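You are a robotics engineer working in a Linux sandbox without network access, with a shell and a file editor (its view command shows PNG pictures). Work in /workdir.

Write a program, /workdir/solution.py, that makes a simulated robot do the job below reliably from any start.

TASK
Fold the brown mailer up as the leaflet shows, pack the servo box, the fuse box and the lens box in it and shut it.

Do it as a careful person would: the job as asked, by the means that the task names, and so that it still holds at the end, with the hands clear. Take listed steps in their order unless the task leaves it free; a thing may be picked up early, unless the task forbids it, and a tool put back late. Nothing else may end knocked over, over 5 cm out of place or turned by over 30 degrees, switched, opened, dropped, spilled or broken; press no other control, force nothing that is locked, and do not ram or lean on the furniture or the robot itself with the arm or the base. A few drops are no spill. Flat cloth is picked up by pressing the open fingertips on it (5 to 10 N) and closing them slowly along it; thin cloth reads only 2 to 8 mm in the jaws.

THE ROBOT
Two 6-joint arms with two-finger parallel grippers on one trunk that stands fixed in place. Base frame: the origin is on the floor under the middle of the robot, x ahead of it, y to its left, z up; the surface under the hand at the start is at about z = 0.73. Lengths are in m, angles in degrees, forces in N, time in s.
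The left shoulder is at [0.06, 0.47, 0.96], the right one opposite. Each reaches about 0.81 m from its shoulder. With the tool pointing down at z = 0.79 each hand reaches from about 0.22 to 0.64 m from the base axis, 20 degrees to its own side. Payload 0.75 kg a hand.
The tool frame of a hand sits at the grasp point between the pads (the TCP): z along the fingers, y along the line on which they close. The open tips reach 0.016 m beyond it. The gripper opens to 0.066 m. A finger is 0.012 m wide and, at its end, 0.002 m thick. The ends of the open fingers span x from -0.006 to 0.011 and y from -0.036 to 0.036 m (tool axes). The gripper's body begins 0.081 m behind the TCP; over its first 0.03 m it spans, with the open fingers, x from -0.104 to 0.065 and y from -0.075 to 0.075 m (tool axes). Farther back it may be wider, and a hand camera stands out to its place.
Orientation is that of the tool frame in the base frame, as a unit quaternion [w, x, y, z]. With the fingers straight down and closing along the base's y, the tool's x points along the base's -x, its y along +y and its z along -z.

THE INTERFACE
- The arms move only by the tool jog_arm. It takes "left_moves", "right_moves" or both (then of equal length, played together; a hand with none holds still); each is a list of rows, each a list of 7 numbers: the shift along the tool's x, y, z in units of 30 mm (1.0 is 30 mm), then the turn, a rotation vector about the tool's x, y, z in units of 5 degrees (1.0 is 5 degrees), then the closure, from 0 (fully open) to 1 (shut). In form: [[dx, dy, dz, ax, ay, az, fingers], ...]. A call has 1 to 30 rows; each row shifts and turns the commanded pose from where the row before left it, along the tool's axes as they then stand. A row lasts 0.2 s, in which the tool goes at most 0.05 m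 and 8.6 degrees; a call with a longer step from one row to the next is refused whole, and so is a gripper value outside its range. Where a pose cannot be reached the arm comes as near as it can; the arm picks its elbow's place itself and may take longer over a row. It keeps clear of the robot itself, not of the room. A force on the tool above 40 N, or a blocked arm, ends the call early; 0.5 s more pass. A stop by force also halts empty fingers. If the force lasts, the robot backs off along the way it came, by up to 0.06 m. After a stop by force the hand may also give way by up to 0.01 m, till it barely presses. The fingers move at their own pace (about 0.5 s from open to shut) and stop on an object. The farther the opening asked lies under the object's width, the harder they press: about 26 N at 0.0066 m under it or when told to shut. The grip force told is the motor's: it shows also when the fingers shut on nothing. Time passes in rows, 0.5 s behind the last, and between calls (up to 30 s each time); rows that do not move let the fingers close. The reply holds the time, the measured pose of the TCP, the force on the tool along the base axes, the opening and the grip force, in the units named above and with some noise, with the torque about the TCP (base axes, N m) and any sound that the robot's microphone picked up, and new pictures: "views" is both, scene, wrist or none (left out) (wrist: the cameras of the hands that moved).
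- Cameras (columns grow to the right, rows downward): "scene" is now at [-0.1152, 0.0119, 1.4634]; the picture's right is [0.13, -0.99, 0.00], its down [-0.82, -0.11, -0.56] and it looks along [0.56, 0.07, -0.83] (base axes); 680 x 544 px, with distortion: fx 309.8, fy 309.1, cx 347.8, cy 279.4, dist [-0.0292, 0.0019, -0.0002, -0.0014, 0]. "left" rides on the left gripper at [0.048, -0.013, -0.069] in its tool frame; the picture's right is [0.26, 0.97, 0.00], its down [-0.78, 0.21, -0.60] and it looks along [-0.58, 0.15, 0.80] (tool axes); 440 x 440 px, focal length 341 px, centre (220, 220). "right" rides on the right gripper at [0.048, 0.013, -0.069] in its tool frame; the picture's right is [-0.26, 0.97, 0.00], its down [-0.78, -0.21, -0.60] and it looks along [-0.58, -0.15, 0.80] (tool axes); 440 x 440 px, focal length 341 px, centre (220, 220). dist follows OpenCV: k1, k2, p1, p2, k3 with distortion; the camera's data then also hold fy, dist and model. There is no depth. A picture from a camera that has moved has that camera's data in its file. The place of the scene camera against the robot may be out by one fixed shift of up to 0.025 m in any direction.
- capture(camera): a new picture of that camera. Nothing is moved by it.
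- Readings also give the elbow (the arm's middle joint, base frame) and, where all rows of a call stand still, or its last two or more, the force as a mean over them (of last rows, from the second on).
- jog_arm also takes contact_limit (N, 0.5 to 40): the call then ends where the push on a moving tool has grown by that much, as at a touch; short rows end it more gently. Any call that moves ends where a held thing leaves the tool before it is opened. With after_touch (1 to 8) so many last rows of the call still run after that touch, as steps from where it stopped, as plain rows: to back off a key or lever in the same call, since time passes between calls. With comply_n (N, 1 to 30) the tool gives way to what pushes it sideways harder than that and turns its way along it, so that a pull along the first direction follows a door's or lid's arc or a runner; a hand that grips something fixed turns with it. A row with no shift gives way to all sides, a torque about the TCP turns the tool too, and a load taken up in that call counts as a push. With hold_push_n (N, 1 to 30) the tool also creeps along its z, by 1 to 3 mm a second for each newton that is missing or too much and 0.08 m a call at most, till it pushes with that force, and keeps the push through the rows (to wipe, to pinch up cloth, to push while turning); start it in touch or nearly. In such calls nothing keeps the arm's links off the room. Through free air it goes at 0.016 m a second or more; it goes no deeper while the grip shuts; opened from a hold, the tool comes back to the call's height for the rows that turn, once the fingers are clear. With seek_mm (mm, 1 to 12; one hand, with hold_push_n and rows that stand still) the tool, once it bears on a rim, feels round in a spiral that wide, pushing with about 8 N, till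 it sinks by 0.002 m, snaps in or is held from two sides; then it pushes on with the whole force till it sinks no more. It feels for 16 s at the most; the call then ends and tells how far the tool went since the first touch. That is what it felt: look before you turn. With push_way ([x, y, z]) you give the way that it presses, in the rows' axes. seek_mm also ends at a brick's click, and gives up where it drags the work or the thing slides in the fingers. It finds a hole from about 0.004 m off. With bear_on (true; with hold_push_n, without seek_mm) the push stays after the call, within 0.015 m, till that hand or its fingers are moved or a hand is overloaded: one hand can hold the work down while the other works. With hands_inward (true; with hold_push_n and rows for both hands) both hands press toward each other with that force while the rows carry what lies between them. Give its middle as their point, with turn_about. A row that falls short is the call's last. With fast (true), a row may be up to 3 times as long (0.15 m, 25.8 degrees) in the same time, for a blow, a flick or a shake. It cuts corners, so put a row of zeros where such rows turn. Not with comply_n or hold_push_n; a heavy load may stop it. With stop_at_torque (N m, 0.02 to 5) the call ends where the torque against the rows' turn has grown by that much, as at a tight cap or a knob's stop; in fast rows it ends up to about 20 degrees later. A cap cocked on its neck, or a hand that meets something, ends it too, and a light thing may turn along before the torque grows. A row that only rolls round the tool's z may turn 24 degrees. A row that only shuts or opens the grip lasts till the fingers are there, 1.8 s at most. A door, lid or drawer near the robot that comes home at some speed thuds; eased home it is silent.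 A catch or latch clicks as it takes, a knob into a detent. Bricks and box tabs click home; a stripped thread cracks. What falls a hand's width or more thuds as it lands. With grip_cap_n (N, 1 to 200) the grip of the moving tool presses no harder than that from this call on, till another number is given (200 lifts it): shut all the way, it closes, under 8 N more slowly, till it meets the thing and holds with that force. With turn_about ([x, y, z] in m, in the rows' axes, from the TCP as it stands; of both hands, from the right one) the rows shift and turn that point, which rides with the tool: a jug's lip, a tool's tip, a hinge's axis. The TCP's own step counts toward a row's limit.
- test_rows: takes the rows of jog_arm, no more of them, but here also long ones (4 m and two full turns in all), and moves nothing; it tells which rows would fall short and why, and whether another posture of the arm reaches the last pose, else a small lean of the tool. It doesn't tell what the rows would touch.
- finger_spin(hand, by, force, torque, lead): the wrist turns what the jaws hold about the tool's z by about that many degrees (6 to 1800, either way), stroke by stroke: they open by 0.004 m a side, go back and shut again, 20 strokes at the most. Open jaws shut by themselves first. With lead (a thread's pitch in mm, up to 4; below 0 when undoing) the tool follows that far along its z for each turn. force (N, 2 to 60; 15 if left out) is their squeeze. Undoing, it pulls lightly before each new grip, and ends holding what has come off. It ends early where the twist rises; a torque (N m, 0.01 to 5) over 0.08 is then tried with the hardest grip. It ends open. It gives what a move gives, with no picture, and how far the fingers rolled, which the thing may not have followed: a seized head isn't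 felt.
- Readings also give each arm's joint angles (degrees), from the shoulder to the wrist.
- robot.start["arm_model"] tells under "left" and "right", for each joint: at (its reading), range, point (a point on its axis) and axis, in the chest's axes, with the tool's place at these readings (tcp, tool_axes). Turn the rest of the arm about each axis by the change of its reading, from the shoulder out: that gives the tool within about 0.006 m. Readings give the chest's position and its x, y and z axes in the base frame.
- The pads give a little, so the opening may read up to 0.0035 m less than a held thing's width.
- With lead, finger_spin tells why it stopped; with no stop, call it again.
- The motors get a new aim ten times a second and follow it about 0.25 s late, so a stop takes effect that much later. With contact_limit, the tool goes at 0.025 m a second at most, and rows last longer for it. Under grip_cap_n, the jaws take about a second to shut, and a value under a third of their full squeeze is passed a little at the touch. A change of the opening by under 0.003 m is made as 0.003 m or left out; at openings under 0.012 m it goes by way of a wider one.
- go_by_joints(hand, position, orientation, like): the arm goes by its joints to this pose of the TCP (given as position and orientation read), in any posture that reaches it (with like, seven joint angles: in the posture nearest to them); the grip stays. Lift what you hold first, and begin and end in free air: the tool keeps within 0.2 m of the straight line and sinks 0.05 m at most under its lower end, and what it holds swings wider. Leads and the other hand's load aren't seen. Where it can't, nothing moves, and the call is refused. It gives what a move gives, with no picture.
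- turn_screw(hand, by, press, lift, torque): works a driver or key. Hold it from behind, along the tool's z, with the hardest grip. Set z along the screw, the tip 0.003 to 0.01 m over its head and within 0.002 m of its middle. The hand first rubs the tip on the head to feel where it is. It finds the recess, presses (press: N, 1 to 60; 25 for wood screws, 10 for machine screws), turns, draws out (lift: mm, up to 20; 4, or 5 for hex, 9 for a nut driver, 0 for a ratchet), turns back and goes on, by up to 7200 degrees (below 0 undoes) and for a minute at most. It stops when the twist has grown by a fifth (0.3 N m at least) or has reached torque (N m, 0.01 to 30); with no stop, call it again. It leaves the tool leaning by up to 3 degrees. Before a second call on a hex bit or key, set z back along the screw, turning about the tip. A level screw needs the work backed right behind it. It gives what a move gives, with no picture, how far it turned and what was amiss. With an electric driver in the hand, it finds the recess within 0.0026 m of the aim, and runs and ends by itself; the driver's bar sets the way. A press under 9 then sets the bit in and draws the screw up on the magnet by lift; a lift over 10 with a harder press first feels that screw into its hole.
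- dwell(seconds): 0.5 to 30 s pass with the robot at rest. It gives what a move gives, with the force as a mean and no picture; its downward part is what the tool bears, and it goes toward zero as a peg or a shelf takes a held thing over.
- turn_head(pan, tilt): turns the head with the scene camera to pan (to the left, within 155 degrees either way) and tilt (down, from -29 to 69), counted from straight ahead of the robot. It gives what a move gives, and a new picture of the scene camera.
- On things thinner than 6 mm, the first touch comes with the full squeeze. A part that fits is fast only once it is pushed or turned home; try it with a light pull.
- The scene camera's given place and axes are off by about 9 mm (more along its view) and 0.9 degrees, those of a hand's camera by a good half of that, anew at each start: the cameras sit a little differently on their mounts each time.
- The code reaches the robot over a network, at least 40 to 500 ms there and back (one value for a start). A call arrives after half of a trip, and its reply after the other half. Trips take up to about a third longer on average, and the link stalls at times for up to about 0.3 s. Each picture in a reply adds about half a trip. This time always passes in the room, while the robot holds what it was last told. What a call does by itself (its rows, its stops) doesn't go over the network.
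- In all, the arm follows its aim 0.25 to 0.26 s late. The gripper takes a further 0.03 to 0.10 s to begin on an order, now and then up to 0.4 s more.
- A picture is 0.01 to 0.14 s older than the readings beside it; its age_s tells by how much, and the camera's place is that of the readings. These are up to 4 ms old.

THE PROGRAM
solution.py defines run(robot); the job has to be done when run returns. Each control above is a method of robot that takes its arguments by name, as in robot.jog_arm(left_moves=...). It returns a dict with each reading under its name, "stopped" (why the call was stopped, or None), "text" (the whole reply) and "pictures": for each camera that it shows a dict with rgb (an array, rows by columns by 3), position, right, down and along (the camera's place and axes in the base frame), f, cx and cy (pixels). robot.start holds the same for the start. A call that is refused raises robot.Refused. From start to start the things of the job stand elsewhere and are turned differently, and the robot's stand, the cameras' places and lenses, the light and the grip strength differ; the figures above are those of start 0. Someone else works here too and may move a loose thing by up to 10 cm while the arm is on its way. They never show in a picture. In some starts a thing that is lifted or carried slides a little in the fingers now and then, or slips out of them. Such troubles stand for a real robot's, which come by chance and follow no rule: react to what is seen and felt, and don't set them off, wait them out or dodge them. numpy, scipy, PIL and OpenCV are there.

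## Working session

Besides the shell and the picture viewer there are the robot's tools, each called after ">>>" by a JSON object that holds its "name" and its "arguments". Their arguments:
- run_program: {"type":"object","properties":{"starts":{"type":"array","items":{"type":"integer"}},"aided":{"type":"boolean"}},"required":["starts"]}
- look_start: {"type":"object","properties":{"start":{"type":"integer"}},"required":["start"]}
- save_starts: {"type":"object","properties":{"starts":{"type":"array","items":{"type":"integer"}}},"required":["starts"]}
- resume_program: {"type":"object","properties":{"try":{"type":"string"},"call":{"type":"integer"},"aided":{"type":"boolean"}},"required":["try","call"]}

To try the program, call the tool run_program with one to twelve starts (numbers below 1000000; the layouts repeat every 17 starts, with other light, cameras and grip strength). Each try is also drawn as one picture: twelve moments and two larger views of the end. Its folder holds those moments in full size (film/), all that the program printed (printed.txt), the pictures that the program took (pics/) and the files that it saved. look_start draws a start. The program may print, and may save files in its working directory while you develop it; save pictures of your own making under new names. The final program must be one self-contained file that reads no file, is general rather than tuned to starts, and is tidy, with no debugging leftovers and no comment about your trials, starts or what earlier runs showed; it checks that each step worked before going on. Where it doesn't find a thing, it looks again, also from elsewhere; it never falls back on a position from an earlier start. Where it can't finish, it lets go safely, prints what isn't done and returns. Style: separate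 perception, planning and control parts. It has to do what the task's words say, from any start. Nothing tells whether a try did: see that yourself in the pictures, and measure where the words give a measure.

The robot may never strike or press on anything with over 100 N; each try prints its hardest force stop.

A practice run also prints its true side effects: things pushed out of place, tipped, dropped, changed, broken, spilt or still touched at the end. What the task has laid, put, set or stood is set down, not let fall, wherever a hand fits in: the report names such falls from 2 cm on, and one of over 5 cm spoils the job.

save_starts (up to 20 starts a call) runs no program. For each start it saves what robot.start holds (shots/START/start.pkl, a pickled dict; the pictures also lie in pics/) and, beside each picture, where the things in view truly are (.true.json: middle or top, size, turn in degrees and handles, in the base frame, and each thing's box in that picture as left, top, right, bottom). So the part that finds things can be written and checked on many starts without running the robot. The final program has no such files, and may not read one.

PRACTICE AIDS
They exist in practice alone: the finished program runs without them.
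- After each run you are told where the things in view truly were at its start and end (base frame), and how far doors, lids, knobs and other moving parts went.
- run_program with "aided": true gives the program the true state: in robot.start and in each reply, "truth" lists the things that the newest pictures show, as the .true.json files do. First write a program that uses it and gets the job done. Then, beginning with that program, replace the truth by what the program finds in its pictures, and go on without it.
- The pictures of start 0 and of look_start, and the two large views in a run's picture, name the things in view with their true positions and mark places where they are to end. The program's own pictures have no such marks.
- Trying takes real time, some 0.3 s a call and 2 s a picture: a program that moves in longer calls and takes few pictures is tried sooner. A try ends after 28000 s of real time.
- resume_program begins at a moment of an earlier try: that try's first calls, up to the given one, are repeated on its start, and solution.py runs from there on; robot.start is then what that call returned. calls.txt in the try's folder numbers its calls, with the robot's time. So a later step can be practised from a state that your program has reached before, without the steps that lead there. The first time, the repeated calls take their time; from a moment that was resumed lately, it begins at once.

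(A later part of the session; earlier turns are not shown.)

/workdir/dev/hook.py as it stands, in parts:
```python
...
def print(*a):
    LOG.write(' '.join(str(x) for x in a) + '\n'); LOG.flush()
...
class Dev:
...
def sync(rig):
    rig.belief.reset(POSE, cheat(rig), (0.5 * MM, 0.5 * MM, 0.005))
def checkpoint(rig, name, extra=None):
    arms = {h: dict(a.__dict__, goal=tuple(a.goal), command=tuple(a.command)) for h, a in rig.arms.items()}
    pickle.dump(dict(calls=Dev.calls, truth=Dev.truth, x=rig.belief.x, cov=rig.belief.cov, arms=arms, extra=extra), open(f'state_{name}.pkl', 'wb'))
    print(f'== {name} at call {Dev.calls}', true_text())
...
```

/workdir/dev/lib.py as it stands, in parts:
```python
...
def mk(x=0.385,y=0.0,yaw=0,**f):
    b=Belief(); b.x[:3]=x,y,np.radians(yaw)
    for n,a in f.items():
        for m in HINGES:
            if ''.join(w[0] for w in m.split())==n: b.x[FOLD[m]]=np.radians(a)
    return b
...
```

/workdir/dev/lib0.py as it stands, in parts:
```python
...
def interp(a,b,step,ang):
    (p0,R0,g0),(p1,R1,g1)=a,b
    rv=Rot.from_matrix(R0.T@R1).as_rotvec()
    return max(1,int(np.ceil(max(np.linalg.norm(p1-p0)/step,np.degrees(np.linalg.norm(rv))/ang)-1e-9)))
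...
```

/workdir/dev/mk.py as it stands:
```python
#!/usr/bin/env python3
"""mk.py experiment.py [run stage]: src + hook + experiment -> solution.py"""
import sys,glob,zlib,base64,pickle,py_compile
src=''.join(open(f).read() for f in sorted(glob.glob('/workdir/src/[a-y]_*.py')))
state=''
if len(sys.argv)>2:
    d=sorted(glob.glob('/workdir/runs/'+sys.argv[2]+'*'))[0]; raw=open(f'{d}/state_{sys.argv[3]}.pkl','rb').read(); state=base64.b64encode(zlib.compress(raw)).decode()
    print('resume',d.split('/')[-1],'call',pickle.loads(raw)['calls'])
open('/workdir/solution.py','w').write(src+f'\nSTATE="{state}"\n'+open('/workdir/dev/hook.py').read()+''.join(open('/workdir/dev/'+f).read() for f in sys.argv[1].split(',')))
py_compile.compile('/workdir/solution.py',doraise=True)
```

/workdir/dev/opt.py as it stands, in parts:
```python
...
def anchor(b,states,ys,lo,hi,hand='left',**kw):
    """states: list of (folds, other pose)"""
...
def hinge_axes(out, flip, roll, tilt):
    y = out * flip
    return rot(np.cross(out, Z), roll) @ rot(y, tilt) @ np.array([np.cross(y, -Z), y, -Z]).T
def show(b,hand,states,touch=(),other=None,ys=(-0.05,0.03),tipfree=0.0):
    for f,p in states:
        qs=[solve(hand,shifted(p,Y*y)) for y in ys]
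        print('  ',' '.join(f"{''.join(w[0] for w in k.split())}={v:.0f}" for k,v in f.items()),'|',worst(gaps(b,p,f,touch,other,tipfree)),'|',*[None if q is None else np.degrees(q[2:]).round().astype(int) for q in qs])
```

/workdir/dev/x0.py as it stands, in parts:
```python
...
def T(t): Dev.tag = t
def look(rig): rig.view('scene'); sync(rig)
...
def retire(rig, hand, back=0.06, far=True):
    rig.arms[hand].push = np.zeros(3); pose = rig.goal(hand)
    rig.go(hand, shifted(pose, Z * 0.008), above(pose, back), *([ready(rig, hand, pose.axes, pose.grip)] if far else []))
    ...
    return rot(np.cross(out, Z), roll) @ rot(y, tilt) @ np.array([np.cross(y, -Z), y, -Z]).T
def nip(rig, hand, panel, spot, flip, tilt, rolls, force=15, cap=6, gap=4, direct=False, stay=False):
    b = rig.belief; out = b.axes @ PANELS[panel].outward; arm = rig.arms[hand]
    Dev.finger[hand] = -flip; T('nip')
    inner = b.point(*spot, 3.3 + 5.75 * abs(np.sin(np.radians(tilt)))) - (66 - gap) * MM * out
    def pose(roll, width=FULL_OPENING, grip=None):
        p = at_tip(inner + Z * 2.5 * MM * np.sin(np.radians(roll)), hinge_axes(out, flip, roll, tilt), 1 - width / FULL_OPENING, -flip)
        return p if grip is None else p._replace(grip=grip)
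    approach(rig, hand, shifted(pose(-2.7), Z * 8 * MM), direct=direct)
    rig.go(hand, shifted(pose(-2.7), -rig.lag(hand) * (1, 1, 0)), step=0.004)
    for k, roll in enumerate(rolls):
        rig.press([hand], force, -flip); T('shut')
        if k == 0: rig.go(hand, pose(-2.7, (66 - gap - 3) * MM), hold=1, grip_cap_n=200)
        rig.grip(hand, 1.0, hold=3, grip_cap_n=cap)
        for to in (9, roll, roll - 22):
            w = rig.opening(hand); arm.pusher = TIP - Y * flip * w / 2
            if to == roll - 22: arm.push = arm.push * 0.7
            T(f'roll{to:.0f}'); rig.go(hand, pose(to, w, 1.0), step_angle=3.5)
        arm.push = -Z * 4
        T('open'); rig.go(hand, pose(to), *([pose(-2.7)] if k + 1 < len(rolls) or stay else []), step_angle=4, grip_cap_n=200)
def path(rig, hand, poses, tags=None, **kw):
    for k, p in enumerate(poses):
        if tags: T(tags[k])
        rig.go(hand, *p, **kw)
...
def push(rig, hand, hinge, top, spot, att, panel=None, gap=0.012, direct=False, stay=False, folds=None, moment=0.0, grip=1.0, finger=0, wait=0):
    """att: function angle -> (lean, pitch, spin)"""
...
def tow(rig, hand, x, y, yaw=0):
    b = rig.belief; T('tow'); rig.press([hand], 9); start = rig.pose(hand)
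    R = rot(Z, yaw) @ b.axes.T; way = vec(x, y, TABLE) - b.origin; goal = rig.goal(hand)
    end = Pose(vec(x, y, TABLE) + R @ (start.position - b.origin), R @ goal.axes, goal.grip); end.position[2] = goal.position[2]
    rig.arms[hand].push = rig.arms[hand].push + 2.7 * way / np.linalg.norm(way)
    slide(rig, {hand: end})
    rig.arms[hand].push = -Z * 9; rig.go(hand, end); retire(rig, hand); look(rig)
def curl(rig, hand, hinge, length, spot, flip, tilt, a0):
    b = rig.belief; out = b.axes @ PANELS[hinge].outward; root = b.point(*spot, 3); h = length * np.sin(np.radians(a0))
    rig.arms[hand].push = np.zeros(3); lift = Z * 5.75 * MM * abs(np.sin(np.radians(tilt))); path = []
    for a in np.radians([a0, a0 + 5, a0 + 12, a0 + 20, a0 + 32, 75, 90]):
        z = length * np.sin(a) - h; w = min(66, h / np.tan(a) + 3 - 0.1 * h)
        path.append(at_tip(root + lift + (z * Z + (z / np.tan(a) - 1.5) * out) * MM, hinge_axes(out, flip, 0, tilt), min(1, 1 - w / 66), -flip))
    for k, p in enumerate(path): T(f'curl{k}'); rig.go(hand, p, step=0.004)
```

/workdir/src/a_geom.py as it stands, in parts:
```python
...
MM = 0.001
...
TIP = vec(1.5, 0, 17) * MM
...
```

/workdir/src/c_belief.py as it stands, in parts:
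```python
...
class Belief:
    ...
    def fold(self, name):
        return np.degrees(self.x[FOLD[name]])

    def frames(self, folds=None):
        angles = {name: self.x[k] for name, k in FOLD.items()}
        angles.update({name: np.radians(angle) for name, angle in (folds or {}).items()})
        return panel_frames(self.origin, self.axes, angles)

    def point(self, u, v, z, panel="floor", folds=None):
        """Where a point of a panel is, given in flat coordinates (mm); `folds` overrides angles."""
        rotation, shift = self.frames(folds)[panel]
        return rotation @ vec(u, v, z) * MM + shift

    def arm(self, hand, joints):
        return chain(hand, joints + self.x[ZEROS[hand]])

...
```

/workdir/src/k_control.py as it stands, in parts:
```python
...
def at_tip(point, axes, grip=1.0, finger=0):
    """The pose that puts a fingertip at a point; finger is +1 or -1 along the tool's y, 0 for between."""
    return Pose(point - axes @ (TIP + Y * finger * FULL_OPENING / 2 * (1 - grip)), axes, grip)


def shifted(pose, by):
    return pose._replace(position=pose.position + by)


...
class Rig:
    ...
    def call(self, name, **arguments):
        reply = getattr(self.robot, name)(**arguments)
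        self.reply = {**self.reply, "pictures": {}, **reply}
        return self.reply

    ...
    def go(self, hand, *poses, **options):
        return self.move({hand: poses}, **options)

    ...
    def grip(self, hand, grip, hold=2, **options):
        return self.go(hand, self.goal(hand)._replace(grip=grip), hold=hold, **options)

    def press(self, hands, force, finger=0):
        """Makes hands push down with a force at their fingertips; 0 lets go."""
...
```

>>> {"name": "resume_program", "arguments": {"try": "028_start4", "call": 102, "aided": true}}

```text
start 4: the program ran to its end; ended at 277 s after 38 calls; force stops 0; side effects: mailer front is still touched; picture: runs/033_start4/film.png
truly, at the start (base frame, m): brown mailer middle [0.306, 0.06, 0.731], turned -89.0 degrees; servo box middle [0.438, -0.231, 0.739], turned -18.0 degrees; brown mailer inside top [0.31, 0.06, 0.733], turned -89.0 degrees; fuse box middle [0.296, 0.344, 0.739], turned -11.0 degrees; lens box middle [0.403, 0.298, 0.739], turned 87.0 degrees; brown mailer right outer wall middle [0.307, -0.063, 0.731], turned to -0.0 degrees (shut 90.0, open 0.0); brown mailer right wall top middle [0.307, -0.096, 0.731], turned to 0.0 degrees (shut 90.0, open 0.0); brown mailer right back ear middle [0.392, -0.054, 0.731], turned to 0.0 degrees (shut 90.0, open 0.0); brown mailer right inner wall middle [0.308, -0.129, 0.731], turned to 0.0 degrees (shut 90.0, open 0.0); brown mailer left back ear middle [0.39, 0.175, 0.731], turned to 0.0 degrees (shut 90.0, open 0.0); brown mailer right front ear middle [0.222, -0.056, 0.731], turned to -0.0 degrees (shut 90.0, open 0.0); brown mailer left inner wall middle [0.304, 0.248, 0.731], turned to 0.0 degrees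 (shut 90.0, open 0.0); brown mailer left wall top middle [0.305, 0.215, 0.731], turned to 0.0 degrees (shut 90.0, open 0.0); brown mailer right lid wing middle [0.478, -0.043, 0.731], turned to 0.0 degrees (shut 90.0, open 0.0); brown mailer back wall middle [0.392, 0.06, 0.731], turned to -0.0 degrees (shut 90.0, open 0.0); brown mailer left outer wall middle [0.305, 0.183, 0.731], turned to -0.0 degrees (shut 90.0, open 0.0)
truly, at the end (base frame, m): brown mailer middle [0.371, 0.001, 0.732], turned -91.0 degrees; servo box middle [0.445, -0.233, 0.739], turned -23.0 degrees; brown mailer inside top [0.375, 0.001, 0.734], turned -91.0 degrees; fuse box middle [0.296, 0.344, 0.739], turned -11.0 degrees; lens box middle [0.403, 0.298, 0.739], turned 87.0 degrees; brown mailer front wall middle [0.306, 0.002, 0.761], turned to 71.4 degrees (shut 90.0, open 0.0); brown mailer right front ear middle [0.305, -0.113, 0.76], turned to 0.1 degrees (shut 90.0, open 0.0); brown mailer right outer wall middle [0.37, -0.122, 0.732], turned to 0.5 degrees (shut 90.0, open 0.0); brown mailer right wall top middle [0.37, -0.155, 0.733], turned to 0.0 degrees (shut 90.0, open 0.0); brown mailer back wall middle [0.439, 0.001, 0.759], turned to 67.3 degrees (shut 90.0, open 0.0); brown mailer right inner wall middle [0.37, -0.185, 0.743], turned to 20.4 degrees (shut 90.0, open 0.0); brown mailer left front ear middle [0.307, 0.117, 0.76], turned to 1.0 degrees (shut 90.0, open 0.0); brown mailer right lid wing middle [0.471, -0.103, 0.837], turned to 5.1 degrees (shut 90.0, open 0.0); brown mailer lid middle [0.473, 0.0, 0.836], turned to -0.5 degrees (shut 90.0, open 0.0); brown mailer left outer wall middle [0.372, 0.124, 0.732], turned to 0.1 degrees (shut 90.0, open 0.0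); brown mailer left inner wall middle [0.373, 0.187, 0.744], turned to 23.4 degrees (shut 90.0, open 0.0)
truly, parts that move: brown mailer right outer wall turns from 90 (shut) to 0 (open) degrees: -0 at the start, -0 to 0.7 on the way, 0.5 at the end; brown mailer right wall top turns from 90 (shut) to 0 (open) degrees: 0 at the start, -0.2 to 0 on the way, 0 at the end; brown mailer right back ear turns from 90 (shut) to 0 (open) degrees: 0 at the start, 0 to 0.2 on the way, -0 at the end; brown mailer right inner wall turns from 90 (shut) to 0 (open) degrees: 0 at the start, 0 to 20.5 on the way, 20.4 at the end; brown mailer left back ear turns from 90 (shut) to 0 (open) degrees: 0 at the start, 0 to 0.8 on the way, 0.2 at the end; brown mailer right front ear turns from 90 (shut) to 0 (open) degrees: -0 at the start, -0 to 0.1 on the way, 0.1 at the end; brown mailer left inner wall turns from 90 (shut) to 0 (open) degrees: 0 at the start, 0 to 23.4 on the way, 23.4 at the end; brown mailer left wall top turns from 90 (shut) to 0 (open) degrees: 0 at the start, -0.5 to 0.6 on the way, -0.2 at the end
FAILED
```

```bash
cd /workdir; dev/L 110 999 150
```

```text
/workdir/runs/033_start4
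#110 tow l:-0,153,5 e-1,-1,-0 F-2,0,10 w66.0/1 M275,3,-1 b=77 l=1 lfe=1 li=22 rw=5 ri=20
#111 tow l:-0,153,6 e-1,-1,-0 F-2,2,3 w65.6/0 M275,3,-1 b=77 l=1 lfe=1 li=22 rw=5 ri=20
#112 tow l:99,150,5 e-2,-2,-1 F-10,2,14 w66.0/1 M369,-2,0 b=70 lfe=1 li=23 rw=5 ri=20
#113 tow l:102,151,5 e-3,-4,-1 F-8,1,12 w66.0/1 M372,-1,0 b=70 lfe=1 li=23 rw=5 ri=20
#114 tow l:104,153,5 e-0,-3,-1 F-0,-4,7 w66.0/1 M375,1,0 b=70 lfe=1 li=23 ri=20
#115 tow l:104,153,5 e2,1,-1 F2,1,11 w65.0/0 M375,1,0 b=70 lfe=1 li=23 ri=20
#116 tow l:-9,218,177 e0,-2,1 F5,-2,-1 w65.6/0 M375,1,1 lfe=1 li=23 rw=5 ri=20
#117 tow M375,1,1 lfe=1 li=23 rw=5 ri=20 scene
== B at call 117 M375,1,1 lfe=1 li=23 rw=5 ri=20
#118 nip r:-54,-63,62 e-1,-18,49 F-3,-4,2 w66.0/0 M375,1,1 b=70 lfe=1 li=23 rw=5 ri=20
#119 nip r:-52,-46,13 e1,-0,-0 F-3,-5,3 w66.0/0 M375,1,1 b=70 lfe=1 rw=5 ri=20
#120 nip r:-52,-44,7 e2,0,1 F-2,-7,7 w66.0/0 M375,1,1 b=70 lfe=1 rw=5 ri=20
#121 nip r:-53,-45,6 e2,0,1 F2,0,9 w65.2/0 M375,1,1 b=70 lfe=1 rw=5 ri=20
#122 nip r:-53,-45,6 e2,-0,0 F3,3,14 w65.4/0 M375,1,1 b=70 lfe=1 rw=5 ri=20
#123 shut r:-54,-46,6 e-2,-0,0 F-3,-4,20 w61.6/8 M374,1,1 b=70 lfe=1 rw=5 ri=20
#124 shut r:-54,-46,6 e-1,-0,1 F-3,-3,20 w61.6/8 M374,1,1 b=70 lfe=1 rw=5 ri=20
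#125 roll9 r:-53,-46,6 e0,-1,-0 F-4,-4,19 w61.2/6 M374,1,1 f=12 b=70 lfe=1 rw=5 ri=20
#126 roll40 r:-54,-46,6 e0,-1,-2 F-6,-7,21 w58.0/6 M374,1,1 f=43 b=70 lfe=1 rw=5 ri=20
#127 roll18 r:-58,-46,7 e-3,-1,-0 F1,4,7 w55.6/8 M375,1,1 f=20 b=70 lfe=1 rw=5 ri=20
#128 open r:-55,-45,6 e-1,0,1 F2,3,1 w66.0/0 M376,1,1 f=18 b=70 lfe=1 li=23 rw=5 ri=20
#129 open r:-55,-45,6 e-2,0,1 F1,-0,13 w65.8/0 M376,1,1 f=18 b=70 lfe=1 li=23 rw=5 ri=20
#130 open r:-55,-46,5 e-2,-0,0 F0,-0,17 w66.0/0 M376,1,1 f=18 b=70 lfe=1 li=23 rw=5 ri=20
#131 shut r:-57,-48,6 e2,-2,1 F3,0,19 w54.4/5 M374,0,1 f=18 b=69 lfe=1 rw=5 ri=20
#132 roll9 r:-57,-45,6 e-3,0,-0 F-5,-6,19 w53.0/3 M374,1,1 f=30 b=69 lfe=1 rw=5 ri=20
#133 roll40 r:-55,-45,6 e-2,0,-2 F-8,-7,21 w52.0/5 M375,1,1 f=60 b=69 lfe=1 rw=5 ri=20
#134 roll18 r:-57,-44,6 e-3,1,0 F2,3,8 w52.0/5 M375,1,1 f=39 b=69 lfe=1 rw=5 ri=20
#135 open r:-54,-45,6 e-1,0,1 F3,4,-1 w66.0/0 M377,1,1 f=28 b=69 lfe=1 rw=5 ri=20
== F1 at call 135 M377,1,1 f=28 b=69 lfe=1 rw=5 ri=20
#136 curl0 r:-56,-43,6 e-1,2,0 F-5,-5,6 w52.0/0 M377,1,0 f=28 b=69 lfe=1 rw=5 ri=20
#137 curl1 r:-61,-45,10 e1,0,-0 F3,5,-4 w43.2/1 M377,-1,0 f=34 b=69 lfe=1 rw=5 ri=20
#138 curl2 r:-66,-45,16 e2,0,-0 F4,5,-6 w31.8/2 M376,-2,0,t1 f=44 b=69 lfe=1 rw=5 ri=20
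#139 curl3 r:-69,-43,23 e1,2,2 F-0,2,-2 w24.6/3 M377,0,733,-1,t2 f=49 b=68 lfe=1 rw=5 ri=20
#140 curl4 r:-71,-42,31 e1,2,2 F-1,0,-2 w9.4/8 M371,1,-1,t1 f=71 b=67 lfe=1 rw=5 ri=20 stopped in row 3 (right hand): the held thing left the tool; th
Traceback (most recent call last):
  File "solution.py", line 792, in run
    try: main(rig, extra)
         ~~~~^^^^^^^^^^^^
  File "solution.py", line 941, in main
    curl(rig, 'right', 'front', 59, (-56.5, -45), 1, -25, rig.belief.fold('front')); checkpoint(rig, 'F2')
    ~~~~^^^^^^^^^^^^^^^^^^^^^^^^^^^^^^^^^^^^^^^^^^^^^^^^^^^^^^^^^^^^^^^^^^^^^^^^^^^
  File "solution.py", line 936, in curl
    for k, p in enumerate(path): T(f'curl{k}'); rig.go(hand, p, step=0.004)
                                                ~~~~~~^^^^^^^^^^^^^^^^^^^^^
  File "solution.py", line 642, in go
    return self.move({hand: poses}, **options)
           ~~~~~~~~~^^^^^^^^^^^^^^^^^^^^^^^^^^
  File "solution.py", line 810, in move
    return _move(self, paths, *a, **kw)
  File "solution.py", line 631, in move
    raise Failure(f"a move was cut short: {reply['stopped'] or 'out of reach'}")
<run_path>.Failure: a move was cut short: stopped in row 3 (right hand): the held thing left the tool; the commanded pose is now the measured one
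```

```bash
cd /workdir; cat > /tmp/o2.py <<'E'
import sys; sys.path.insert(0,'/workdir/dev')
from opt import *
b=mk(0.375,0.0,li=22,ri=22,b=78)
for v,tilt in((-25,-25),(-25,-32),(-35,-30)):
    st=[]
    for a,u,z,w in((28,-110,4,52),(60,-85,22,20),(90,-58,36,4),(110,-45,36,22),(135,-22,34,22)):
        p=at_tip(b.point(u,v,z),hinge_axes(-X,1,0,tilt),1-w/66,1); st.append(({'front':a},p))
    print(v,tilt); show(b,'right',st,touch=('front','floor'))
    anchor(b,st,(-0.05,0.05),(0,-10,0,-25,-100),(45,40,45,15,200),n=120,top=2)
E
time python3 /tmp/o2.py
```

```text
-25 -25
   f=28 | right front ear=23 front=33 plate=36 | [113  48  20 -80] [ 95  31  25 -57]
   f=60 | right front ear=18 front=28 left front ear=39 | [112  42  23 -75] [ 94  28  28 -55]
   f=90 | right front ear=23 front=34 left front ear=39 | [109  38  27 -72] [ 91  27  32 -55]
   f=110 | right front ear=28 lid=36 right wing=36 | [105  36  29 -73] [ 88  26  34 -56]
   f=135 | lid=13 right wing=13 tuck=34 | [101  35  31 -73] [ 83  26  37 -57]
   [ 22.  35.  14. -12. 185.] front=5 lid=5 hand=7 left wing=9
   [ 29.  38.  12. -17. 185.] front=6 hand=7 lid=7 q=9
-25 -32
   f=28 | right front ear=14 front=28 plate=36 | [ 117   78   20 -112] [101  56  20 -83]
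   f=60 | right front ear=11 front=24 left front ear=39 | [ 116   69   22 -104] [100  50  22 -78]
   f=90 | right front ear=16 front=28 left front ear=39 | [113  61  24 -97] [ 97  46  26 -74]
   f=110 | right front ear=21 front=31 right wing=34 | [109  57  27 -94] [ 93  44  28 -73]
   f=135 | right wing=11 lid=13 right front ear=29 | [105  54  29 -93] [ 89  42  31 -73]
   [   3.   37.   11.   -8. -100.] front=-0 lid=9 q=11 left wing=13
   [ 26.  35.  11. -15. 182.] front=6 lid=7 hand=9 left wing=10
-35 -30
   f=28 | right front ear=12 right outer=33 front=35 | [ 118   72   20 -107] [101  51  21 -78]
   f=60 | right front ear=7 front=31 left front ear=39 | [116  63  21 -98] [100  45  23 -73]
   f=90 | right front ear=12 front=35 left front ear=39 | [114  56  24 -92] [ 98  41  26 -70]
   f=110 | right front ear=19 right wing=35 lid=36 | [110  52  27 -90] [ 94  40  29 -70]
   f=135 | right wing=12 lid=14 right front ear=24 | [106  49  29 -89] [ 90  38  32 -70]
   [   3.   37.   11.   -8. -100.] front=-0 lid=9 q=11 left wing=13
   [ 15.  37.   5. -23.  -0.] front=-1 hand=7 lid=14 left front ear=14
real	0m8.274s
user	0m8.352s
sys	0m0.071s
```

```bash
cd /workdir; python3 - <<'E'
s=open('/workdir/dev/x0.py').read()
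s=s.replace("rig.arms[hand].push = -Z * 9; rig.go(hand, end); retire(rig, hand); look(rig)","rig.arms[hand].push = -Z * 9; rig.go(hand, end); rig.press([hand], 20); look(rig)")
a=s.index('def curl')
s=s[:a]+'''def curl(rig, hand, v, tilt):
    b = rig.belief; out = -b.axes @ X; root = b.point(-56.5, v, 3); a0 = b.fold('front'); h = 59 * np.sin(np.radians(a0)); arm = rig.arms[hand]
    axes = hinge_axes(out, 1, 0, tilt); lift = Z * 5.75 * MM * abs(np.sin(np.radians(tilt))); path = []
    T('curl'); rig.press([hand], 8, -1); rig.grip(hand, 1.0, hold=3, grip_cap_n=9); arm.push = np.zeros(3)
    for a in np.radians([a0 + 5, a0 + 12, a0 + 20, a0 + 32, 75, 90]):
        z = 59 * np.sin(a) - h; w = h / np.tan(a) + 3
        path.append(at_tip(root + lift + (z * Z + (z / np.tan(a) - 1.5 + w / 2) * out) * MM, axes))
    rig.go(hand, *path[:3], step=0.003); rig.go(hand, *path[3:], step=0.003, hold=2)
    Dev.finger[hand] = 1; arm.pusher = TIP + Y * 0.011
    def pose(a): return shifted(at_tip(b.point(-96.5, v, 0, 'front', {'front': a}), axes, 0.67, 1), lift)
    T('open'); rig.go(hand, pose(86), hold=2, grip_cap_n=200)
    for part in ((93, 100, 107), (114, 121, 128), (134, 139)):
        arm.push = b.frames({'front': part[-1]})['front'][0][:, 2] * 0.2 / 0.04
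        T(f'over{part[-1]}'); rig.go(hand, *[pose(a) for a in part], step=0.005)
    rig.call('dwell', seconds=10); arm.push = np.zeros(3)
    T('off'); rig.go(hand, *[pose(a) for a in (125, 110, 95, 80)], step=0.008)
'''
open('/workdir/dev/x0.py','w').write(s)
E
cat > dev/x3.py <<'E'
def main(rig, extra):
    push(rig, 'right', 'back', 136, (235, -55), lambda a: (45, 0, 0), 'tuck', direct=True, moment=0.22, wait=10)
    tow(rig, 'left', 0.38, 0.0); checkpoint(rig, 'B')
    nip(rig, 'right', 'front', (-115.7, 35), 1, -25, (40, 40), gap=3.5, stay=True); sync(rig); checkpoint(rig, 'F1')
    curl(rig, 'right', 35, -25); retire(rig, 'right'); look(rig); checkpoint(rig, 'F2')
E
python3 dev/mk.py x0.py,x3.py 028 B1
```

```text
resume 028_start4 call 102
```

>>> {"name": "resume_program", "arguments": {"try": "028_start4", "call": 102, "aided": true}}

```text
start 4: the program ran to its end; ended at 313 s after 47 calls; force stops 0; side effects: mailer left roll is still touched; picture: runs/034_start4/film.png
truly, at the start (base frame, m): brown mailer middle [0.306, 0.06, 0.731], turned -89.0 degrees; servo box middle [0.438, -0.231, 0.739], turned -18.0 degrees; brown mailer inside top [0.31, 0.06, 0.733], turned -89.0 degrees; fuse box middle [0.296, 0.344, 0.739], turned -11.0 degrees; lens box middle [0.403, 0.298, 0.739], turned 87.0 degrees; brown mailer right outer wall middle [0.307, -0.063, 0.731], turned to -0.0 degrees (shut 90.0, open 0.0); brown mailer right wall top middle [0.307, -0.096, 0.731], turned to 0.0 degrees (shut 90.0, open 0.0); brown mailer right back ear middle [0.392, -0.054, 0.731], turned to 0.0 degrees (shut 90.0, open 0.0); brown mailer right inner wall middle [0.308, -0.129, 0.731], turned to 0.0 degrees (shut 90.0, open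 0.0); brown mailer left back ear middle [0.39, 0.175, 0.731], turned to 0.0 degrees (shut 90.0, open 0.0); brown mailer right front ear middle [0.222, -0.056, 0.731], turned to -0.0 degrees (shut 90.0, open 0.0); brown mailer left inner wall middle [0.304, 0.248, 0.731], turned to 0.0 degrees (shut 90.0, open 0.0); brown mailer left wall top middle [0.305, 0.215, 0.731], turned to 0.0 degrees (shut 90.0, open 0.0); brown mailer right lid wing middle [0.478, -0.043, 0.731], turned to 0.0 degrees (shut 90.0, open 0.0); brown mailer back wall middle [0.392, 0.06, 0.731], turned to -0.0 degrees (shut 90.0, open 0.0); brown mailer left outer wall middle [0.305, 0.183, 0.731], turned to -0.0 degrees (shut 90.0, open 0.0)
truly, at the end (base frame, m): brown mailer middle [0.378, 0.003, 0.732], turned -88.0 degrees; servo box middle [0.443, -0.232, 0.739], turned -22.0 degrees; brown mailer inside top [0.382, 0.003, 0.733], turned -88.0 degrees; fuse box middle [0.296, 0.344, 0.739], turned -11.0 degrees; lens box middle [0.403, 0.298, 0.739], turned 87.0 degrees; brown mailer left wall top middle [0.373, 0.159, 0.731], turned to -0.4 degrees (shut 90.0, open 0.0); brown mailer left inner wall middle [0.372, 0.189, 0.743], turned to 23.1 degrees (shut 90.0, open 0.0); brown mailer left outer wall middle [0.374, 0.126, 0.731], turned to -0.1 degrees (shut 90.0, open 0.0); brown mailer left back ear middle [0.441, 0.12, 0.758], turned to 0.2 degrees (shut 90.0, open 0.0); brown mailer left front ear middle [0.29, 0.115, 0.732], turned to 1.0 degrees (shut 90.0, open 0.0); brown mailer left lid wing middle [0.471, 0.109, 0.839], turned to 0.1 degrees (shut 90.0, open 0.0); brown mailer back wall middle [0.445, 0.005, 0.759], turned to 69.7 degrees (shut 90.0, open 0.0); brown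 mailer right inner wall middle [0.384, -0.183, 0.742], turned to 20.2 degrees (shut 90.0, open 0.0); brown mailer right lid wing middle [0.476, -0.098, 0.84], turned to 5.1 degrees (shut 90.0, open 0.0); brown mailer front wall middle [0.293, 0.0, 0.732], turned to 0.0 degrees (shut 90.0, open 0.0); brown mailer right wall top middle [0.383, -0.153, 0.732], turned to -0.1 degrees (shut 90.0, open 0.0)
truly, parts that move: brown mailer right outer wall turns from 90 (shut) to 0 (open) degrees: -0 at the start, -0 to 0.6 on the way, 0.5 at the end; brown mailer right wall top turns from 90 (shut) to 0 (open) degrees: 0 at the start, -0.2 to 0 on the way, -0.1 at the end; brown mailer right back ear turns from 90 (shut) to 0 (open) degrees: 0 at the start, 0 to 0.2 on the way, 0 at the end; brown mailer right inner wall turns from 90 (shut) to 0 (open) degrees: 0 at the start, 0 to 20.6 on the way, 20.2 at the end; brown mailer left back ear turns from 90 (shut) to 0 (open) degrees: 0 at the start, 0 to 0.8 on the way, 0.2 at the end; brown mailer right front ear turns from 90 (shut) to 0 (open) degrees: -0 at the start, -0 to 0.4 on the way, 0.4 at the end; brown mailer left inner wall turns from 90 (shut) to 0 (open) degrees: 0 at the start, 0 to 23.1 on the way, 23.1 at the end; brown mailer left wall top turns from 90 (shut) to 0 (open) degrees: 0 at the start, -0.7 to 0.6 on the way, -0.4 at the end
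```

```bash
cd /workdir; sed -i 's/| cut -c1/| sed -E "s\/ (lfe|l|rw)=-?[015]\\b\/\/g" | cut -c1/' dev/L; dev/L 116 999 150 | grep -v -E "nip|shut|roll9|roll18"
```

```text
/workdir/runs/034_start4
#116 tow l:104,153,5 e2,1,-1 F4,-0,16 w65.6/0 M374,1,0 b=70 li=23 ri=20
#117 tow l:104,153,5 e2,1,-1 F5,-2,22 w65.6/0 M374,1,0 b=70 li=23 ri=20
#118 tow M374,1,0 b=70 li=23 ri=20 scene
== B at call 118 M374,1,0 b=70 li=23 ri=20
#127 roll40 r:-58,28,7 e12,-7,-15 F3,3,6 w15.2/0 M373,1,0 b=70 li=23
#129 open r:-56,36,6 e-2,1,1 F2,4,1 w66.0/0 M377,2,1 b=70 li=23
#130 open r:-56,36,6 e-3,1,1 F0,1,12 w66.0/0 M377,2,1 b=70 li=23
#131 open r:-56,36,6 e-3,1,1 F3,6,16 w66.0/0 M377,2,1 b=70 li=23
#134 roll40 r:-61,30,6 e7,-5,-14 F-3,-2,11 w0.0/13 M376,2,1 b=70 li=23
#136 open r:-49,34,7 e4,-1,1 F4,6,0 w65.8/0 M379,3,2 b=70 li=23
== F1 at call 136 M379,3,2 b=70 li=23
#137 curl r:-54,33,6 e3,-1,1 F3,2,8 w65.6/0 M379,3,2 b=70 li=23
#138 curl r:-54,32,6 e3,-2,1 F3,0,12 w65.6/0 M379,3,2 b=70 li=23
#139 curl r:-56,32,6 e4,-2,1 F2,-1,12 w58.0/6 M378,3,2 b=70 li=23
#140 curl r:-103,35,24 e-0,-0,-2 F-0,1,-4 w16.0/0 M378,3,2 b=70 li=23
#141 curl r:-57,34,62 e-0,-0,-2 F-4,-7,1 w0.0/25 M378,3,2 b=70 li=23
#142 open r:-60,36,42 e1,1,-2 F-4,-7,2 w22.0/0 M378,3,2 b=70 li=23
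#143 over107 r:-20,24,41 e26,-11,-1 F-5,-7,2 w22.0/0 M378,3,2 b=70 li=23
#144 over128 r:-13,24,32 e20,-11,-4 F-5,-5,3 w22.0/0 M378,3,2 b=70 li=23
#145 over139 r:-12,24,25 e16,-10,-6 F-6,-7,4 w22.0/0 M378,3,2 b=70 li=23
#146 over139 M378,3,2 b=70 li=23
#147 off r:-64,35,42 e1,0,-1 F7,8,-4 w22.0/0 M378,3,2 b=70 li=23
#148 off r:-20,-225,172 e0,-1,-1 F6,4,-1 w22.0/0 M378,3,2 b=70 li=23 ri=20
#149 off M378,3,2 b=70 li=23 ri=20 scene
== F2 at call 149 M378,3,2 b=70 li=23 ri=20
```

```bash
cd /workdir; dev/L 119 126 150
```

```text
/workdir/runs/034_start4
#119 nip r:-47,-16,96 e6,-51,82 F-3,-6,3 w66.0/0 M374,1,0 b=70 li=23
#120 nip r:-53,34,12 e1,-0,-2 F-4,-6,3 w66.0/0 M374,1,0 b=70 li=23
#121 nip r:-52,36,7 e2,1,1 F-5,-11,9 w66.0/0 M374,1,0 b=70 li=23
#122 nip r:-53,36,6 e1,1,1 F3,2,10 w65.6/0 M374,1,0 b=70 li=23
#123 nip r:-53,35,6 e1,0,1 F5,4,16 w65.6/0 M374,1,0 b=70 li=23
#124 shut r:-54,34,6 e-1,-0,1 F-2,-2,18 w60.6/3 M374,1,0 b=70 li=23
#125 shut r:-54,34,6 e-1,-0,1 F-0,-0,19 w60.2/7 M374,1,0 b=70 li=23
#126 roll9 r:-53,34,6 e0,-1,-0 F-3,-4,17 w60.0/6 M374,1,0 f=12 b=70 li=23
```

```bash
cd /workdir; python3 - <<'E'
s=open('/workdir/dev/x0.py').read()
s=s.replace("gap=4, direct=False, stay=False):\n    b = rig.belief; out","gap=4, direct=False, stay=False, cap2=6):\n    b = rig.belief; out")
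s=s.replace("T(f'roll{to:.0f}'); rig.go(hand, pose(to, w, 1.0), step_angle=3.5)","T(f'roll{to:.0f}'); rig.go(hand, pose(to, w, 1.0), step_angle=3.5, grip_cap_n=cap if to == roll - 22 else cap2)")
s=s.replace("for to in (9, roll, roll - 22):","for to in (4, roll / 2, roll, roll - 22):")
open('/workdir/dev/x0.py','w').write(s)
E
cat > dev/x3.py <<'E'
def main(rig, extra):
    nip(rig, 'right', 'front', (-115.7, 35), 1, -25, (40, 40), gap=3.5, stay=True, force=19, cap2=11); sync(rig); checkpoint(rig, 'F1')
    if rig.belief.fold('front') > 20: curl(rig, 'right', 35, -25); retire(rig, 'right'); look(rig); checkpoint(rig, 'F2')
E
python3 dev/mk.py x0.py,x3.py 034 B
```

```text
resume 034_start4 call 118
```

>>> {"name": "resume_program", "arguments": {"try": "034_start4", "call": 118, "aided": true}}

```text
start 4: the program ran to its end; ended at 282 s after 24 calls; force stops 0; side effects: mailer front is still touched; mailer left roll is still touched; picture: runs/035_start4/film.png
truly, at the start (base frame, m): brown mailer middle [0.306, 0.06, 0.731], turned -89.0 degrees; servo box middle [0.438, -0.231, 0.739], turned -18.0 degrees; brown mailer inside top [0.31, 0.06, 0.733], turned -89.0 degrees; fuse box middle [0.296, 0.344, 0.739], turned -11.0 degrees; lens box middle [0.403, 0.298, 0.739], turned 87.0 degrees; brown mailer right outer wall middle [0.307, -0.063, 0.731], turned to -0.0 degrees (shut 90.0, open 0.0); brown mailer right wall top middle [0.307, -0.096, 0.731], turned to 0.0 degrees (shut 90.0, open 0.0); brown mailer right back ear middle [0.392, -0.054, 0.731], turned to 0.0 degrees (shut 90.0, open 0.0); brown mailer right inner wall middle [0.308, -0.129, 0.731], turned to 0.0 degrees (shut 90.0, open 0.0); brown mailer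 left back ear middle [0.39, 0.175, 0.731], turned to 0.0 degrees (shut 90.0, open 0.0); brown mailer right front ear middle [0.222, -0.056, 0.731], turned to -0.0 degrees (shut 90.0, open 0.0); brown mailer left inner wall middle [0.304, 0.248, 0.731], turned to 0.0 degrees (shut 90.0, open 0.0); brown mailer left wall top middle [0.305, 0.215, 0.731], turned to 0.0 degrees (shut 90.0, open 0.0); brown mailer right lid wing middle [0.478, -0.043, 0.731], turned to 0.0 degrees (shut 90.0, open 0.0); brown mailer back wall middle [0.392, 0.06, 0.731], turned to -0.0 degrees (shut 90.0, open 0.0); brown mailer left outer wall middle [0.305, 0.183, 0.731], turned to -0.0 degrees (shut 90.0, open 0.0)
truly, at the end (base frame, m): brown mailer middle [0.375, 0.001, 0.732], turned -89.0 degrees; servo box middle [0.443, -0.232, 0.739], turned -22.0 degrees; fuse box middle [0.296, 0.344, 0.739], turned -11.0 degrees; lens box middle [0.403, 0.298, 0.739], turned 87.0 degrees; brown mailer left wall top middle [0.373, 0.157, 0.731], turned to -0.4 degrees (shut 90.0, open 0.0); brown mailer left inner wall middle [0.373, 0.187, 0.743], turned to 23.0 degrees (shut 90.0, open 0.0); brown mailer front wall middle [0.293, 0.001, 0.746], turned to 30.7 degrees (shut 90.0, open 0.0); brown mailer left outer wall middle [0.374, 0.124, 0.731], turned to 0.0 degrees (shut 90.0, open 0.0); brown mailer left back ear middle [0.44, 0.117, 0.758], turned to 0.2 degrees (shut 90.0, open 0.0); brown mailer left front ear middle [0.293, 0.115, 0.746], turned to 1.1 degrees (shut 90.0, open 0.0); brown mailer left lid wing middle [0.47, 0.106, 0.839], turned to 0.1 degrees (shut 90.0, open 0.0); brown mailer right front ear middle [0.295, -0.114, 0.746], turned to 0.1 degrees (shut 90.0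, open 0.0); brown mailer back wall middle [0.442, 0.002, 0.759], turned to 69.8 degrees (shut 90.0, open 0.0); brown mailer right outer wall middle [0.376, -0.122, 0.732], turned to 0.4 degrees (shut 90.0, open 0.0); brown mailer lid middle [0.471, 0.002, 0.838], turned to -0.2 degrees (shut 90.0, open 0.0); brown mailer right wall top middle [0.376, -0.154, 0.732], turned to -0.1 degrees (shut 90.0, open 0.0)
truly, parts that move: brown mailer right outer wall turns from 90 (shut) to 0 (open) degrees: -0 at the start, -0 to 0.6 on the way, 0.4 at the end; brown mailer right wall top turns from 90 (shut) to 0 (open) degrees: 0 at the start, -0.2 to 0 on the way, -0.1 at the end; brown mailer right back ear turns from 90 (shut) to 0 (open) degrees: 0 at the start, 0 to 0.2 on the way, 0 at the end; brown mailer right inner wall turns from 90 (shut) to 0 (open) degrees: 0 at the start, 0 to 20.6 on the way, 20.5 at the end; brown mailer left back ear turns from 90 (shut) to 0 (open) degrees: 0 at the start, 0 to 0.8 on the way, 0.2 at the end; brown mailer right front ear turns from 90 (shut) to 0 (open) degrees: -0 at the start, -0 to 0.1 on the way, 0.1 at the end; brown mailer left inner wall turns from 90 (shut) to 0 (open) degrees: 0 at the start, 0 to 23 on the way, 23 at the end; brown mailer left wall top turns from 90 (shut) to 0 (open) degrees: 0 at the start, -0.5 to 0.6 on the way, -0.4 at the end
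FAILED
```

```bash
cd /workdir; dev/L 123 999 150 | sed 's/ li=23//'
```

```text
/workdir/runs/035_start4
#123 nip r:-53,35,6 e1,0,1 F5,8,18 w65.6/0 M374,1,0 b=70
#124 shut r:-53,34,6 e-1,-0,1 F-1,-0,19 w61.0/3 M374,1,0 b=70
#125 shut r:-53,34,6 e-0,-0,1 F-1,-1,21 w60.8/7 M374,1,0 b=70
#126 roll4 r:-53,34,6 e1,-0,0 F-2,-3,20 w60.4/9 M374,1,0 f=7 b=70
#127 roll20 r:-52,34,6 e1,-1,-1 F-3,-4,22 w59.8/8 M374,1,0 f=22 b=70
#128 roll40 r:-54,34,5 e-0,-1,-3 F-4,-5,23 w57.2/11 M374,1,0 f=40 b=70
#129 roll18 r:-57,34,6 e-3,-1,-0 F2,5,8 w56.0/7 M374,1,0 f=19 b=70
#130 open r:-55,35,6 e-2,0,1 F3,6,1 w66.0/0 M375,1,0 f=17 b=70
#131 open r:-55,35,6 e-2,0,1 F1,1,13 w66.0/0 M375,1,0 f=17 b=70
#132 open r:-55,35,6 e-2,-0,1 F3,4,18 w66.0/0 M375,1,0 f=17 b=70
#133 shut r:-56,33,6 e-1,-1,1 F2,3,21 w62.0/4 M374,1,0 f=16 b=70
#134 roll4 r:-56,32,6 e1,-3,-0 F-3,-7,23 w56.0/9 M374,1,0 f=20 b=70
#135 roll20 r:-55,31,6 e-1,-3,-1 F-8,-11,26 w55.2/10 M374,1,0 f=36 b=70
#136 roll40 r:-54,31,6 e-1,-3,-2 F-10,-14,29 w54.2/9 M374,1,0 f=56 b=70
#137 roll18 r:-56,32,6 e-2,-3,0 F3,2,11 w54.0/6 M374,1,0 f=35 b=70
#138 open r:-54,33,6 e-0,-1,0 F2,1,3 w65.6/0 M375,1,1 f=25 b=70
== F1 at call 138 M375,1,1 f=25 b=70
#139 curl r:-54,34,6 e-0,-1,1 F1,-0,9 w65.6/0 M375,1,1 f=25 b=70
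#140 curl r:-54,33,6 e-0,-1,0 F2,0,13 w65.6/0 M375,1,1 f=25 b=70
#141 curl r:-56,33,6 e5,-2,1 F1,-2,13 w50.8/6 M375,1,0 f=24 b=70
#142 curl r:-67,36,13 e0,1,-9 F-2,-3,4 w38.0/7 M375,1,1 f=31 b=70 stopped in row 4 (right hand): the held thing left the tool; the commanded pos
Traceback (most recent call last):
  File "solution.py", line 792, in run
    try: main(rig, extra)
         ~~~~^^^^^^^^^^^^
  File "solution.py", line 948, in main
    if rig.belief.fold('front') > 20: curl(rig, 'right', 35, -25); retire(rig, 'right'); look(rig); checkpoint(rig, 'F2')
                                      ~~~~^^^^^^^^^^^^^^^^^^^^^^^
  File "solution.py", line 937, in curl
    rig.go(hand, *path[:3], step=0.003); rig.go(hand, *path[3:], step=0.003, hold=2)
    ~~~~~~^^^^^^^^^^^^^^^^^^^^^^^^^^^^^
  File "solution.py", line 642, in go
    return self.move({hand: poses}, **options)
           ~~~~~~~~~^^^^^^^^^^^^^^^^^^^^^^^^^^
  File "solution.py", line 810, in move
    return _move(self, paths, *a, **kw)
  File "solution.py", line 631, in move
    raise Failure(f"a move was cut short: {reply['stopped'] or 'out of reach'}")
<run_path>.Failure: a move was cut short: stopped in row 4 (right hand): the held thing left the tool; the commanded pose is now the measured one
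```

```bash
cd /workdir; python3 - <<'E'
s=open('/workdir/dev/x0.py').read()
a=s.index('def curl')
s=s[:a]+'''def curl(rig, hand, v, tilt):
    b = rig.belief; a0 = b.fold('front'); arm = rig.arms[hand]; inward = b.axes @ X
    axes = hinge_axes(-inward, 1, 0, tilt); lift = Z * 5.75 * MM * abs(np.sin(np.radians(tilt)))
    Dev.finger[hand] = 1; h0 = 59 * np.sin(np.radians(a0)) - 4
    def pose(a, back=0):
        h = np.interp(a, (55, 90), (h0, 21)); grip = np.interp(a, (a0, 80), (0, 0.67))
        if a < 84: point = b.point(-115.7, v, 0, 'front', {'front': a}) - Z * h * MM + inward * 0.1 * h * MM
        else: point = b.point(-115.7 + h, v, 0, 'front', {'front': a})
        return shifted(at_tip(point, axes, grip, 1), lift - back * MM * inward)
    T('touch'); arm.push = np.zeros(3); rig.go(hand, pose(a0, 4), grip_cap_n=200)
    arm.pusher = TIP + Y * 0.02; arm.push = 3 * inward; rig.go(hand, pose(a0), hold=1)
    for part in ((a0 + 5, a0 + 10, a0 + 15), (50, 57, 64), (72, 80, 90), (97, 104, 111), (118, 125, 132, 139)):
        arm.push = 4 * inward if part[-1] <= 90 else b.frames({'front': part[-1]})['front'][0][:, 2] * 0.2 / 0.04
        T(f'over{part[-1]:.0f}'); rig.go(hand, *[pose(a) for a in part], step=0.005)
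    rig.call('dwell', seconds=10); arm.push = np.zeros(3)
    T('off'); rig.go(hand, *[pose(a) for a in (125, 110, 95, 80)], pose(80, 10), step=0.008)
'''
open('/workdir/dev/x0.py','w').write(s)
E
cat > dev/x3.py <<'E'
def main(rig, extra):
    curl(rig, 'right', 35, -25); retire(rig, 'right'); look(rig); checkpoint(rig, 'F2')
E
python3 dev/mk.py x0.py,x3.py 035 F1
```

```text
resume 035_start4 call 138
```

>>> {"name": "resume_program", "arguments": {"try": "035_start4", "call": 138, "aided": true}}

```text
start 4: the program ran to its end; ended at 301 s after 11 calls; force stops 0; side effects: mailer left roll is still touched; picture: runs/036_start4/film.png
truly, at the start (base frame, m): brown mailer middle [0.306, 0.06, 0.731], turned -89.0 degrees; servo box middle [0.438, -0.231, 0.739], turned -18.0 degrees; brown mailer inside top [0.31, 0.06, 0.733], turned -89.0 degrees; fuse box middle [0.296, 0.344, 0.739], turned -11.0 degrees; lens box middle [0.403, 0.298, 0.739], turned 87.0 degrees; brown mailer right outer wall middle [0.307, -0.063, 0.731], turned to -0.0 degrees (shut 90.0, open 0.0); brown mailer right wall top middle [0.307, -0.096, 0.731], turned to 0.0 degrees (shut 90.0, open 0.0); brown mailer right back ear middle [0.392, -0.054, 0.731], turned to 0.0 degrees (shut 90.0, open 0.0); brown mailer right inner wall middle [0.308, -0.129, 0.731], turned to 0.0 degrees (shut 90.0, open 0.0); brown mailer left back ear middle [0.39, 0.175, 0.731], turned to 0.0 degrees (shut 90.0, open 0.0); brown mailer right front ear middle [0.222, -0.056, 0.731], turned to -0.0 degrees (shut 90.0, open 0.0); brown mailer left inner wall middle [0.304, 0.248, 0.731], turned to 0.0 degrees (shut 90.0, open 0.0); brown mailer left wall top middle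 [0.305, 0.215, 0.731], turned to 0.0 degrees (shut 90.0, open 0.0); brown mailer right lid wing middle [0.478, -0.043, 0.731], turned to 0.0 degrees (shut 90.0, open 0.0); brown mailer back wall middle [0.392, 0.06, 0.731], turned to -0.0 degrees (shut 90.0, open 0.0); brown mailer left outer wall middle [0.305, 0.183, 0.731], turned to -0.0 degrees (shut 90.0, open 0.0)
truly, at the end (base frame, m): brown mailer middle [0.39, 0.006, 0.732], turned -84.0 degrees; servo box middle [0.443, -0.232, 0.739], turned -22.0 degrees; brown mailer inside top [0.394, 0.007, 0.733], turned -84.0 degrees; fuse box middle [0.296, 0.344, 0.739], turned -11.0 degrees; lens box middle [0.403, 0.298, 0.739], turned 87.0 degrees; brown mailer left wall top middle [0.374, 0.161, 0.731], turned to -0.2 degrees (shut 90.0, open 0.0); brown mailer left inner wall middle [0.371, 0.191, 0.743], turned to 23.1 degrees (shut 90.0, open 0.0); brown mailer left outer wall middle [0.378, 0.128, 0.732], turned to -0.2 degrees (shut 90.0, open 0.0); brown mailer left back ear middle [0.444, 0.127, 0.758], turned to 0.2 degrees (shut 90.0, open 0.0); brown mailer left front ear middle [0.312, 0.113, 0.758], turned to 1.0 degrees (shut 90.0, open 0.0); brown mailer left lid wing middle [0.475, 0.119, 0.839], turned to 0.1 degrees (shut 90.0, open 0.0); brown mailer back wall middle [0.457, 0.013, 0.759], turned to 69.9 degrees (shut 90.0, open 0.0); brown mailer front wall middle [0.323, -0.001, 0.759], turned to 67.3 degrees (shut 90.0, open 0.0); brown mailer right inner wall middle [0.41, -0.179, 0.742], turned to 20.4 degrees (shut 90.0, open 0.0); brown mailer right front ear middle [0.335, -0.115, 0.757], turned to 0.1 degrees (shut 90.0, open 0.0); brown mailer lid middle [0.486, 0.016, 0.839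], turned to -0.1 degrees (shut 90.0, open 0.0)
truly, parts that move: brown mailer right outer wall turns from 90 (shut) to 0 (open) degrees: -0 at the start, -0 to 0.9 on the way, 0.5 at the end; brown mailer right wall top turns from 90 (shut) to 0 (open) degrees: 0 at the start, -0.1 to 0 on the way, -0.1 at the end; brown mailer right back ear turns from 90 (shut) to 0 (open) degrees: 0 at the start, 0 to 0 on the way, 0 at the end; brown mailer right inner wall turns from 90 (shut) to 0 (open) degrees: 0 at the start, 0 to 20.5 on the way, 20.4 at the end; brown mailer left back ear turns from 90 (shut) to 0 (open) degrees: 0 at the start, 0 to 0.2 on the way, 0.2 at the end; brown mailer right front ear turns from 90 (shut) to 0 (open) degrees: -0 at the start, -0 to 0.1 on the way, 0.1 at the end; brown mailer left inner wall turns from 90 (shut) to 0 (open) degrees: 0 at the start, 0 to 23.1 on the way, 23.1 at the end; brown mailer left wall top turns from 90 (shut) to 0 (open) degrees: 0 at the start, -0.5 to 2.1 on the way, -0.2 at the end
```

```bash
cd /workdir; dev/L 123 999 150 | sed 's/ li=23//'
```

```text
/workdir/runs/036_start4
#139 touch r:-114,37,6 e-1,2,-1 F-4,-6,3 w65.8/0 M375,1,1 f=25 b=70
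#140 touch r:-105,35,6 e4,0,-1 F-9,-9,5 w66.0/0 M377,2,1 f=25 b=70
#141 over40 r:-92,35,20 e9,-0,0 F-1,3,-4 w54.8/2 M382,4,3 f=42 b=70
#142 over64 r:-75,34,33 e7,-2,-3 F-5,2,-7 w35.2/2 M388,5,734,5,t1 f=58 b=70 lo=-4 lt=2
#143 over90 r:-52,34,40 e6,-1,-2 F-10,-6,2 w22.4/3 M389,6,6,t1 f=81 b=70 lo=-2 lt=1
#144 over111 r:-38,35,40 e7,-0,-0 F-10,-6,4 w22.4/3 M390,6,6 f=99 b=70
#145 over139 r:-26,36,31 e3,1,1 F-9,-5,7 w22.4/2 M390,6,6 f=125 b=70
#146 over139 M390,6,6 f=127 b=70
#147 off r:-74,35,40 e2,-0,-1 F4,8,-4 w21.8/0 M390,6,6 f=71 b=70
#148 off r:-21,-223,172 e0,1,-2 F6,3,-1 w21.8/0 M390,6,6 f=67 b=70 ri=20
#149 off M390,6,6 f=67 b=70 ri=20 scene
== F2 at call 149 M390,6,6 f=67 b=70 ri=20
```

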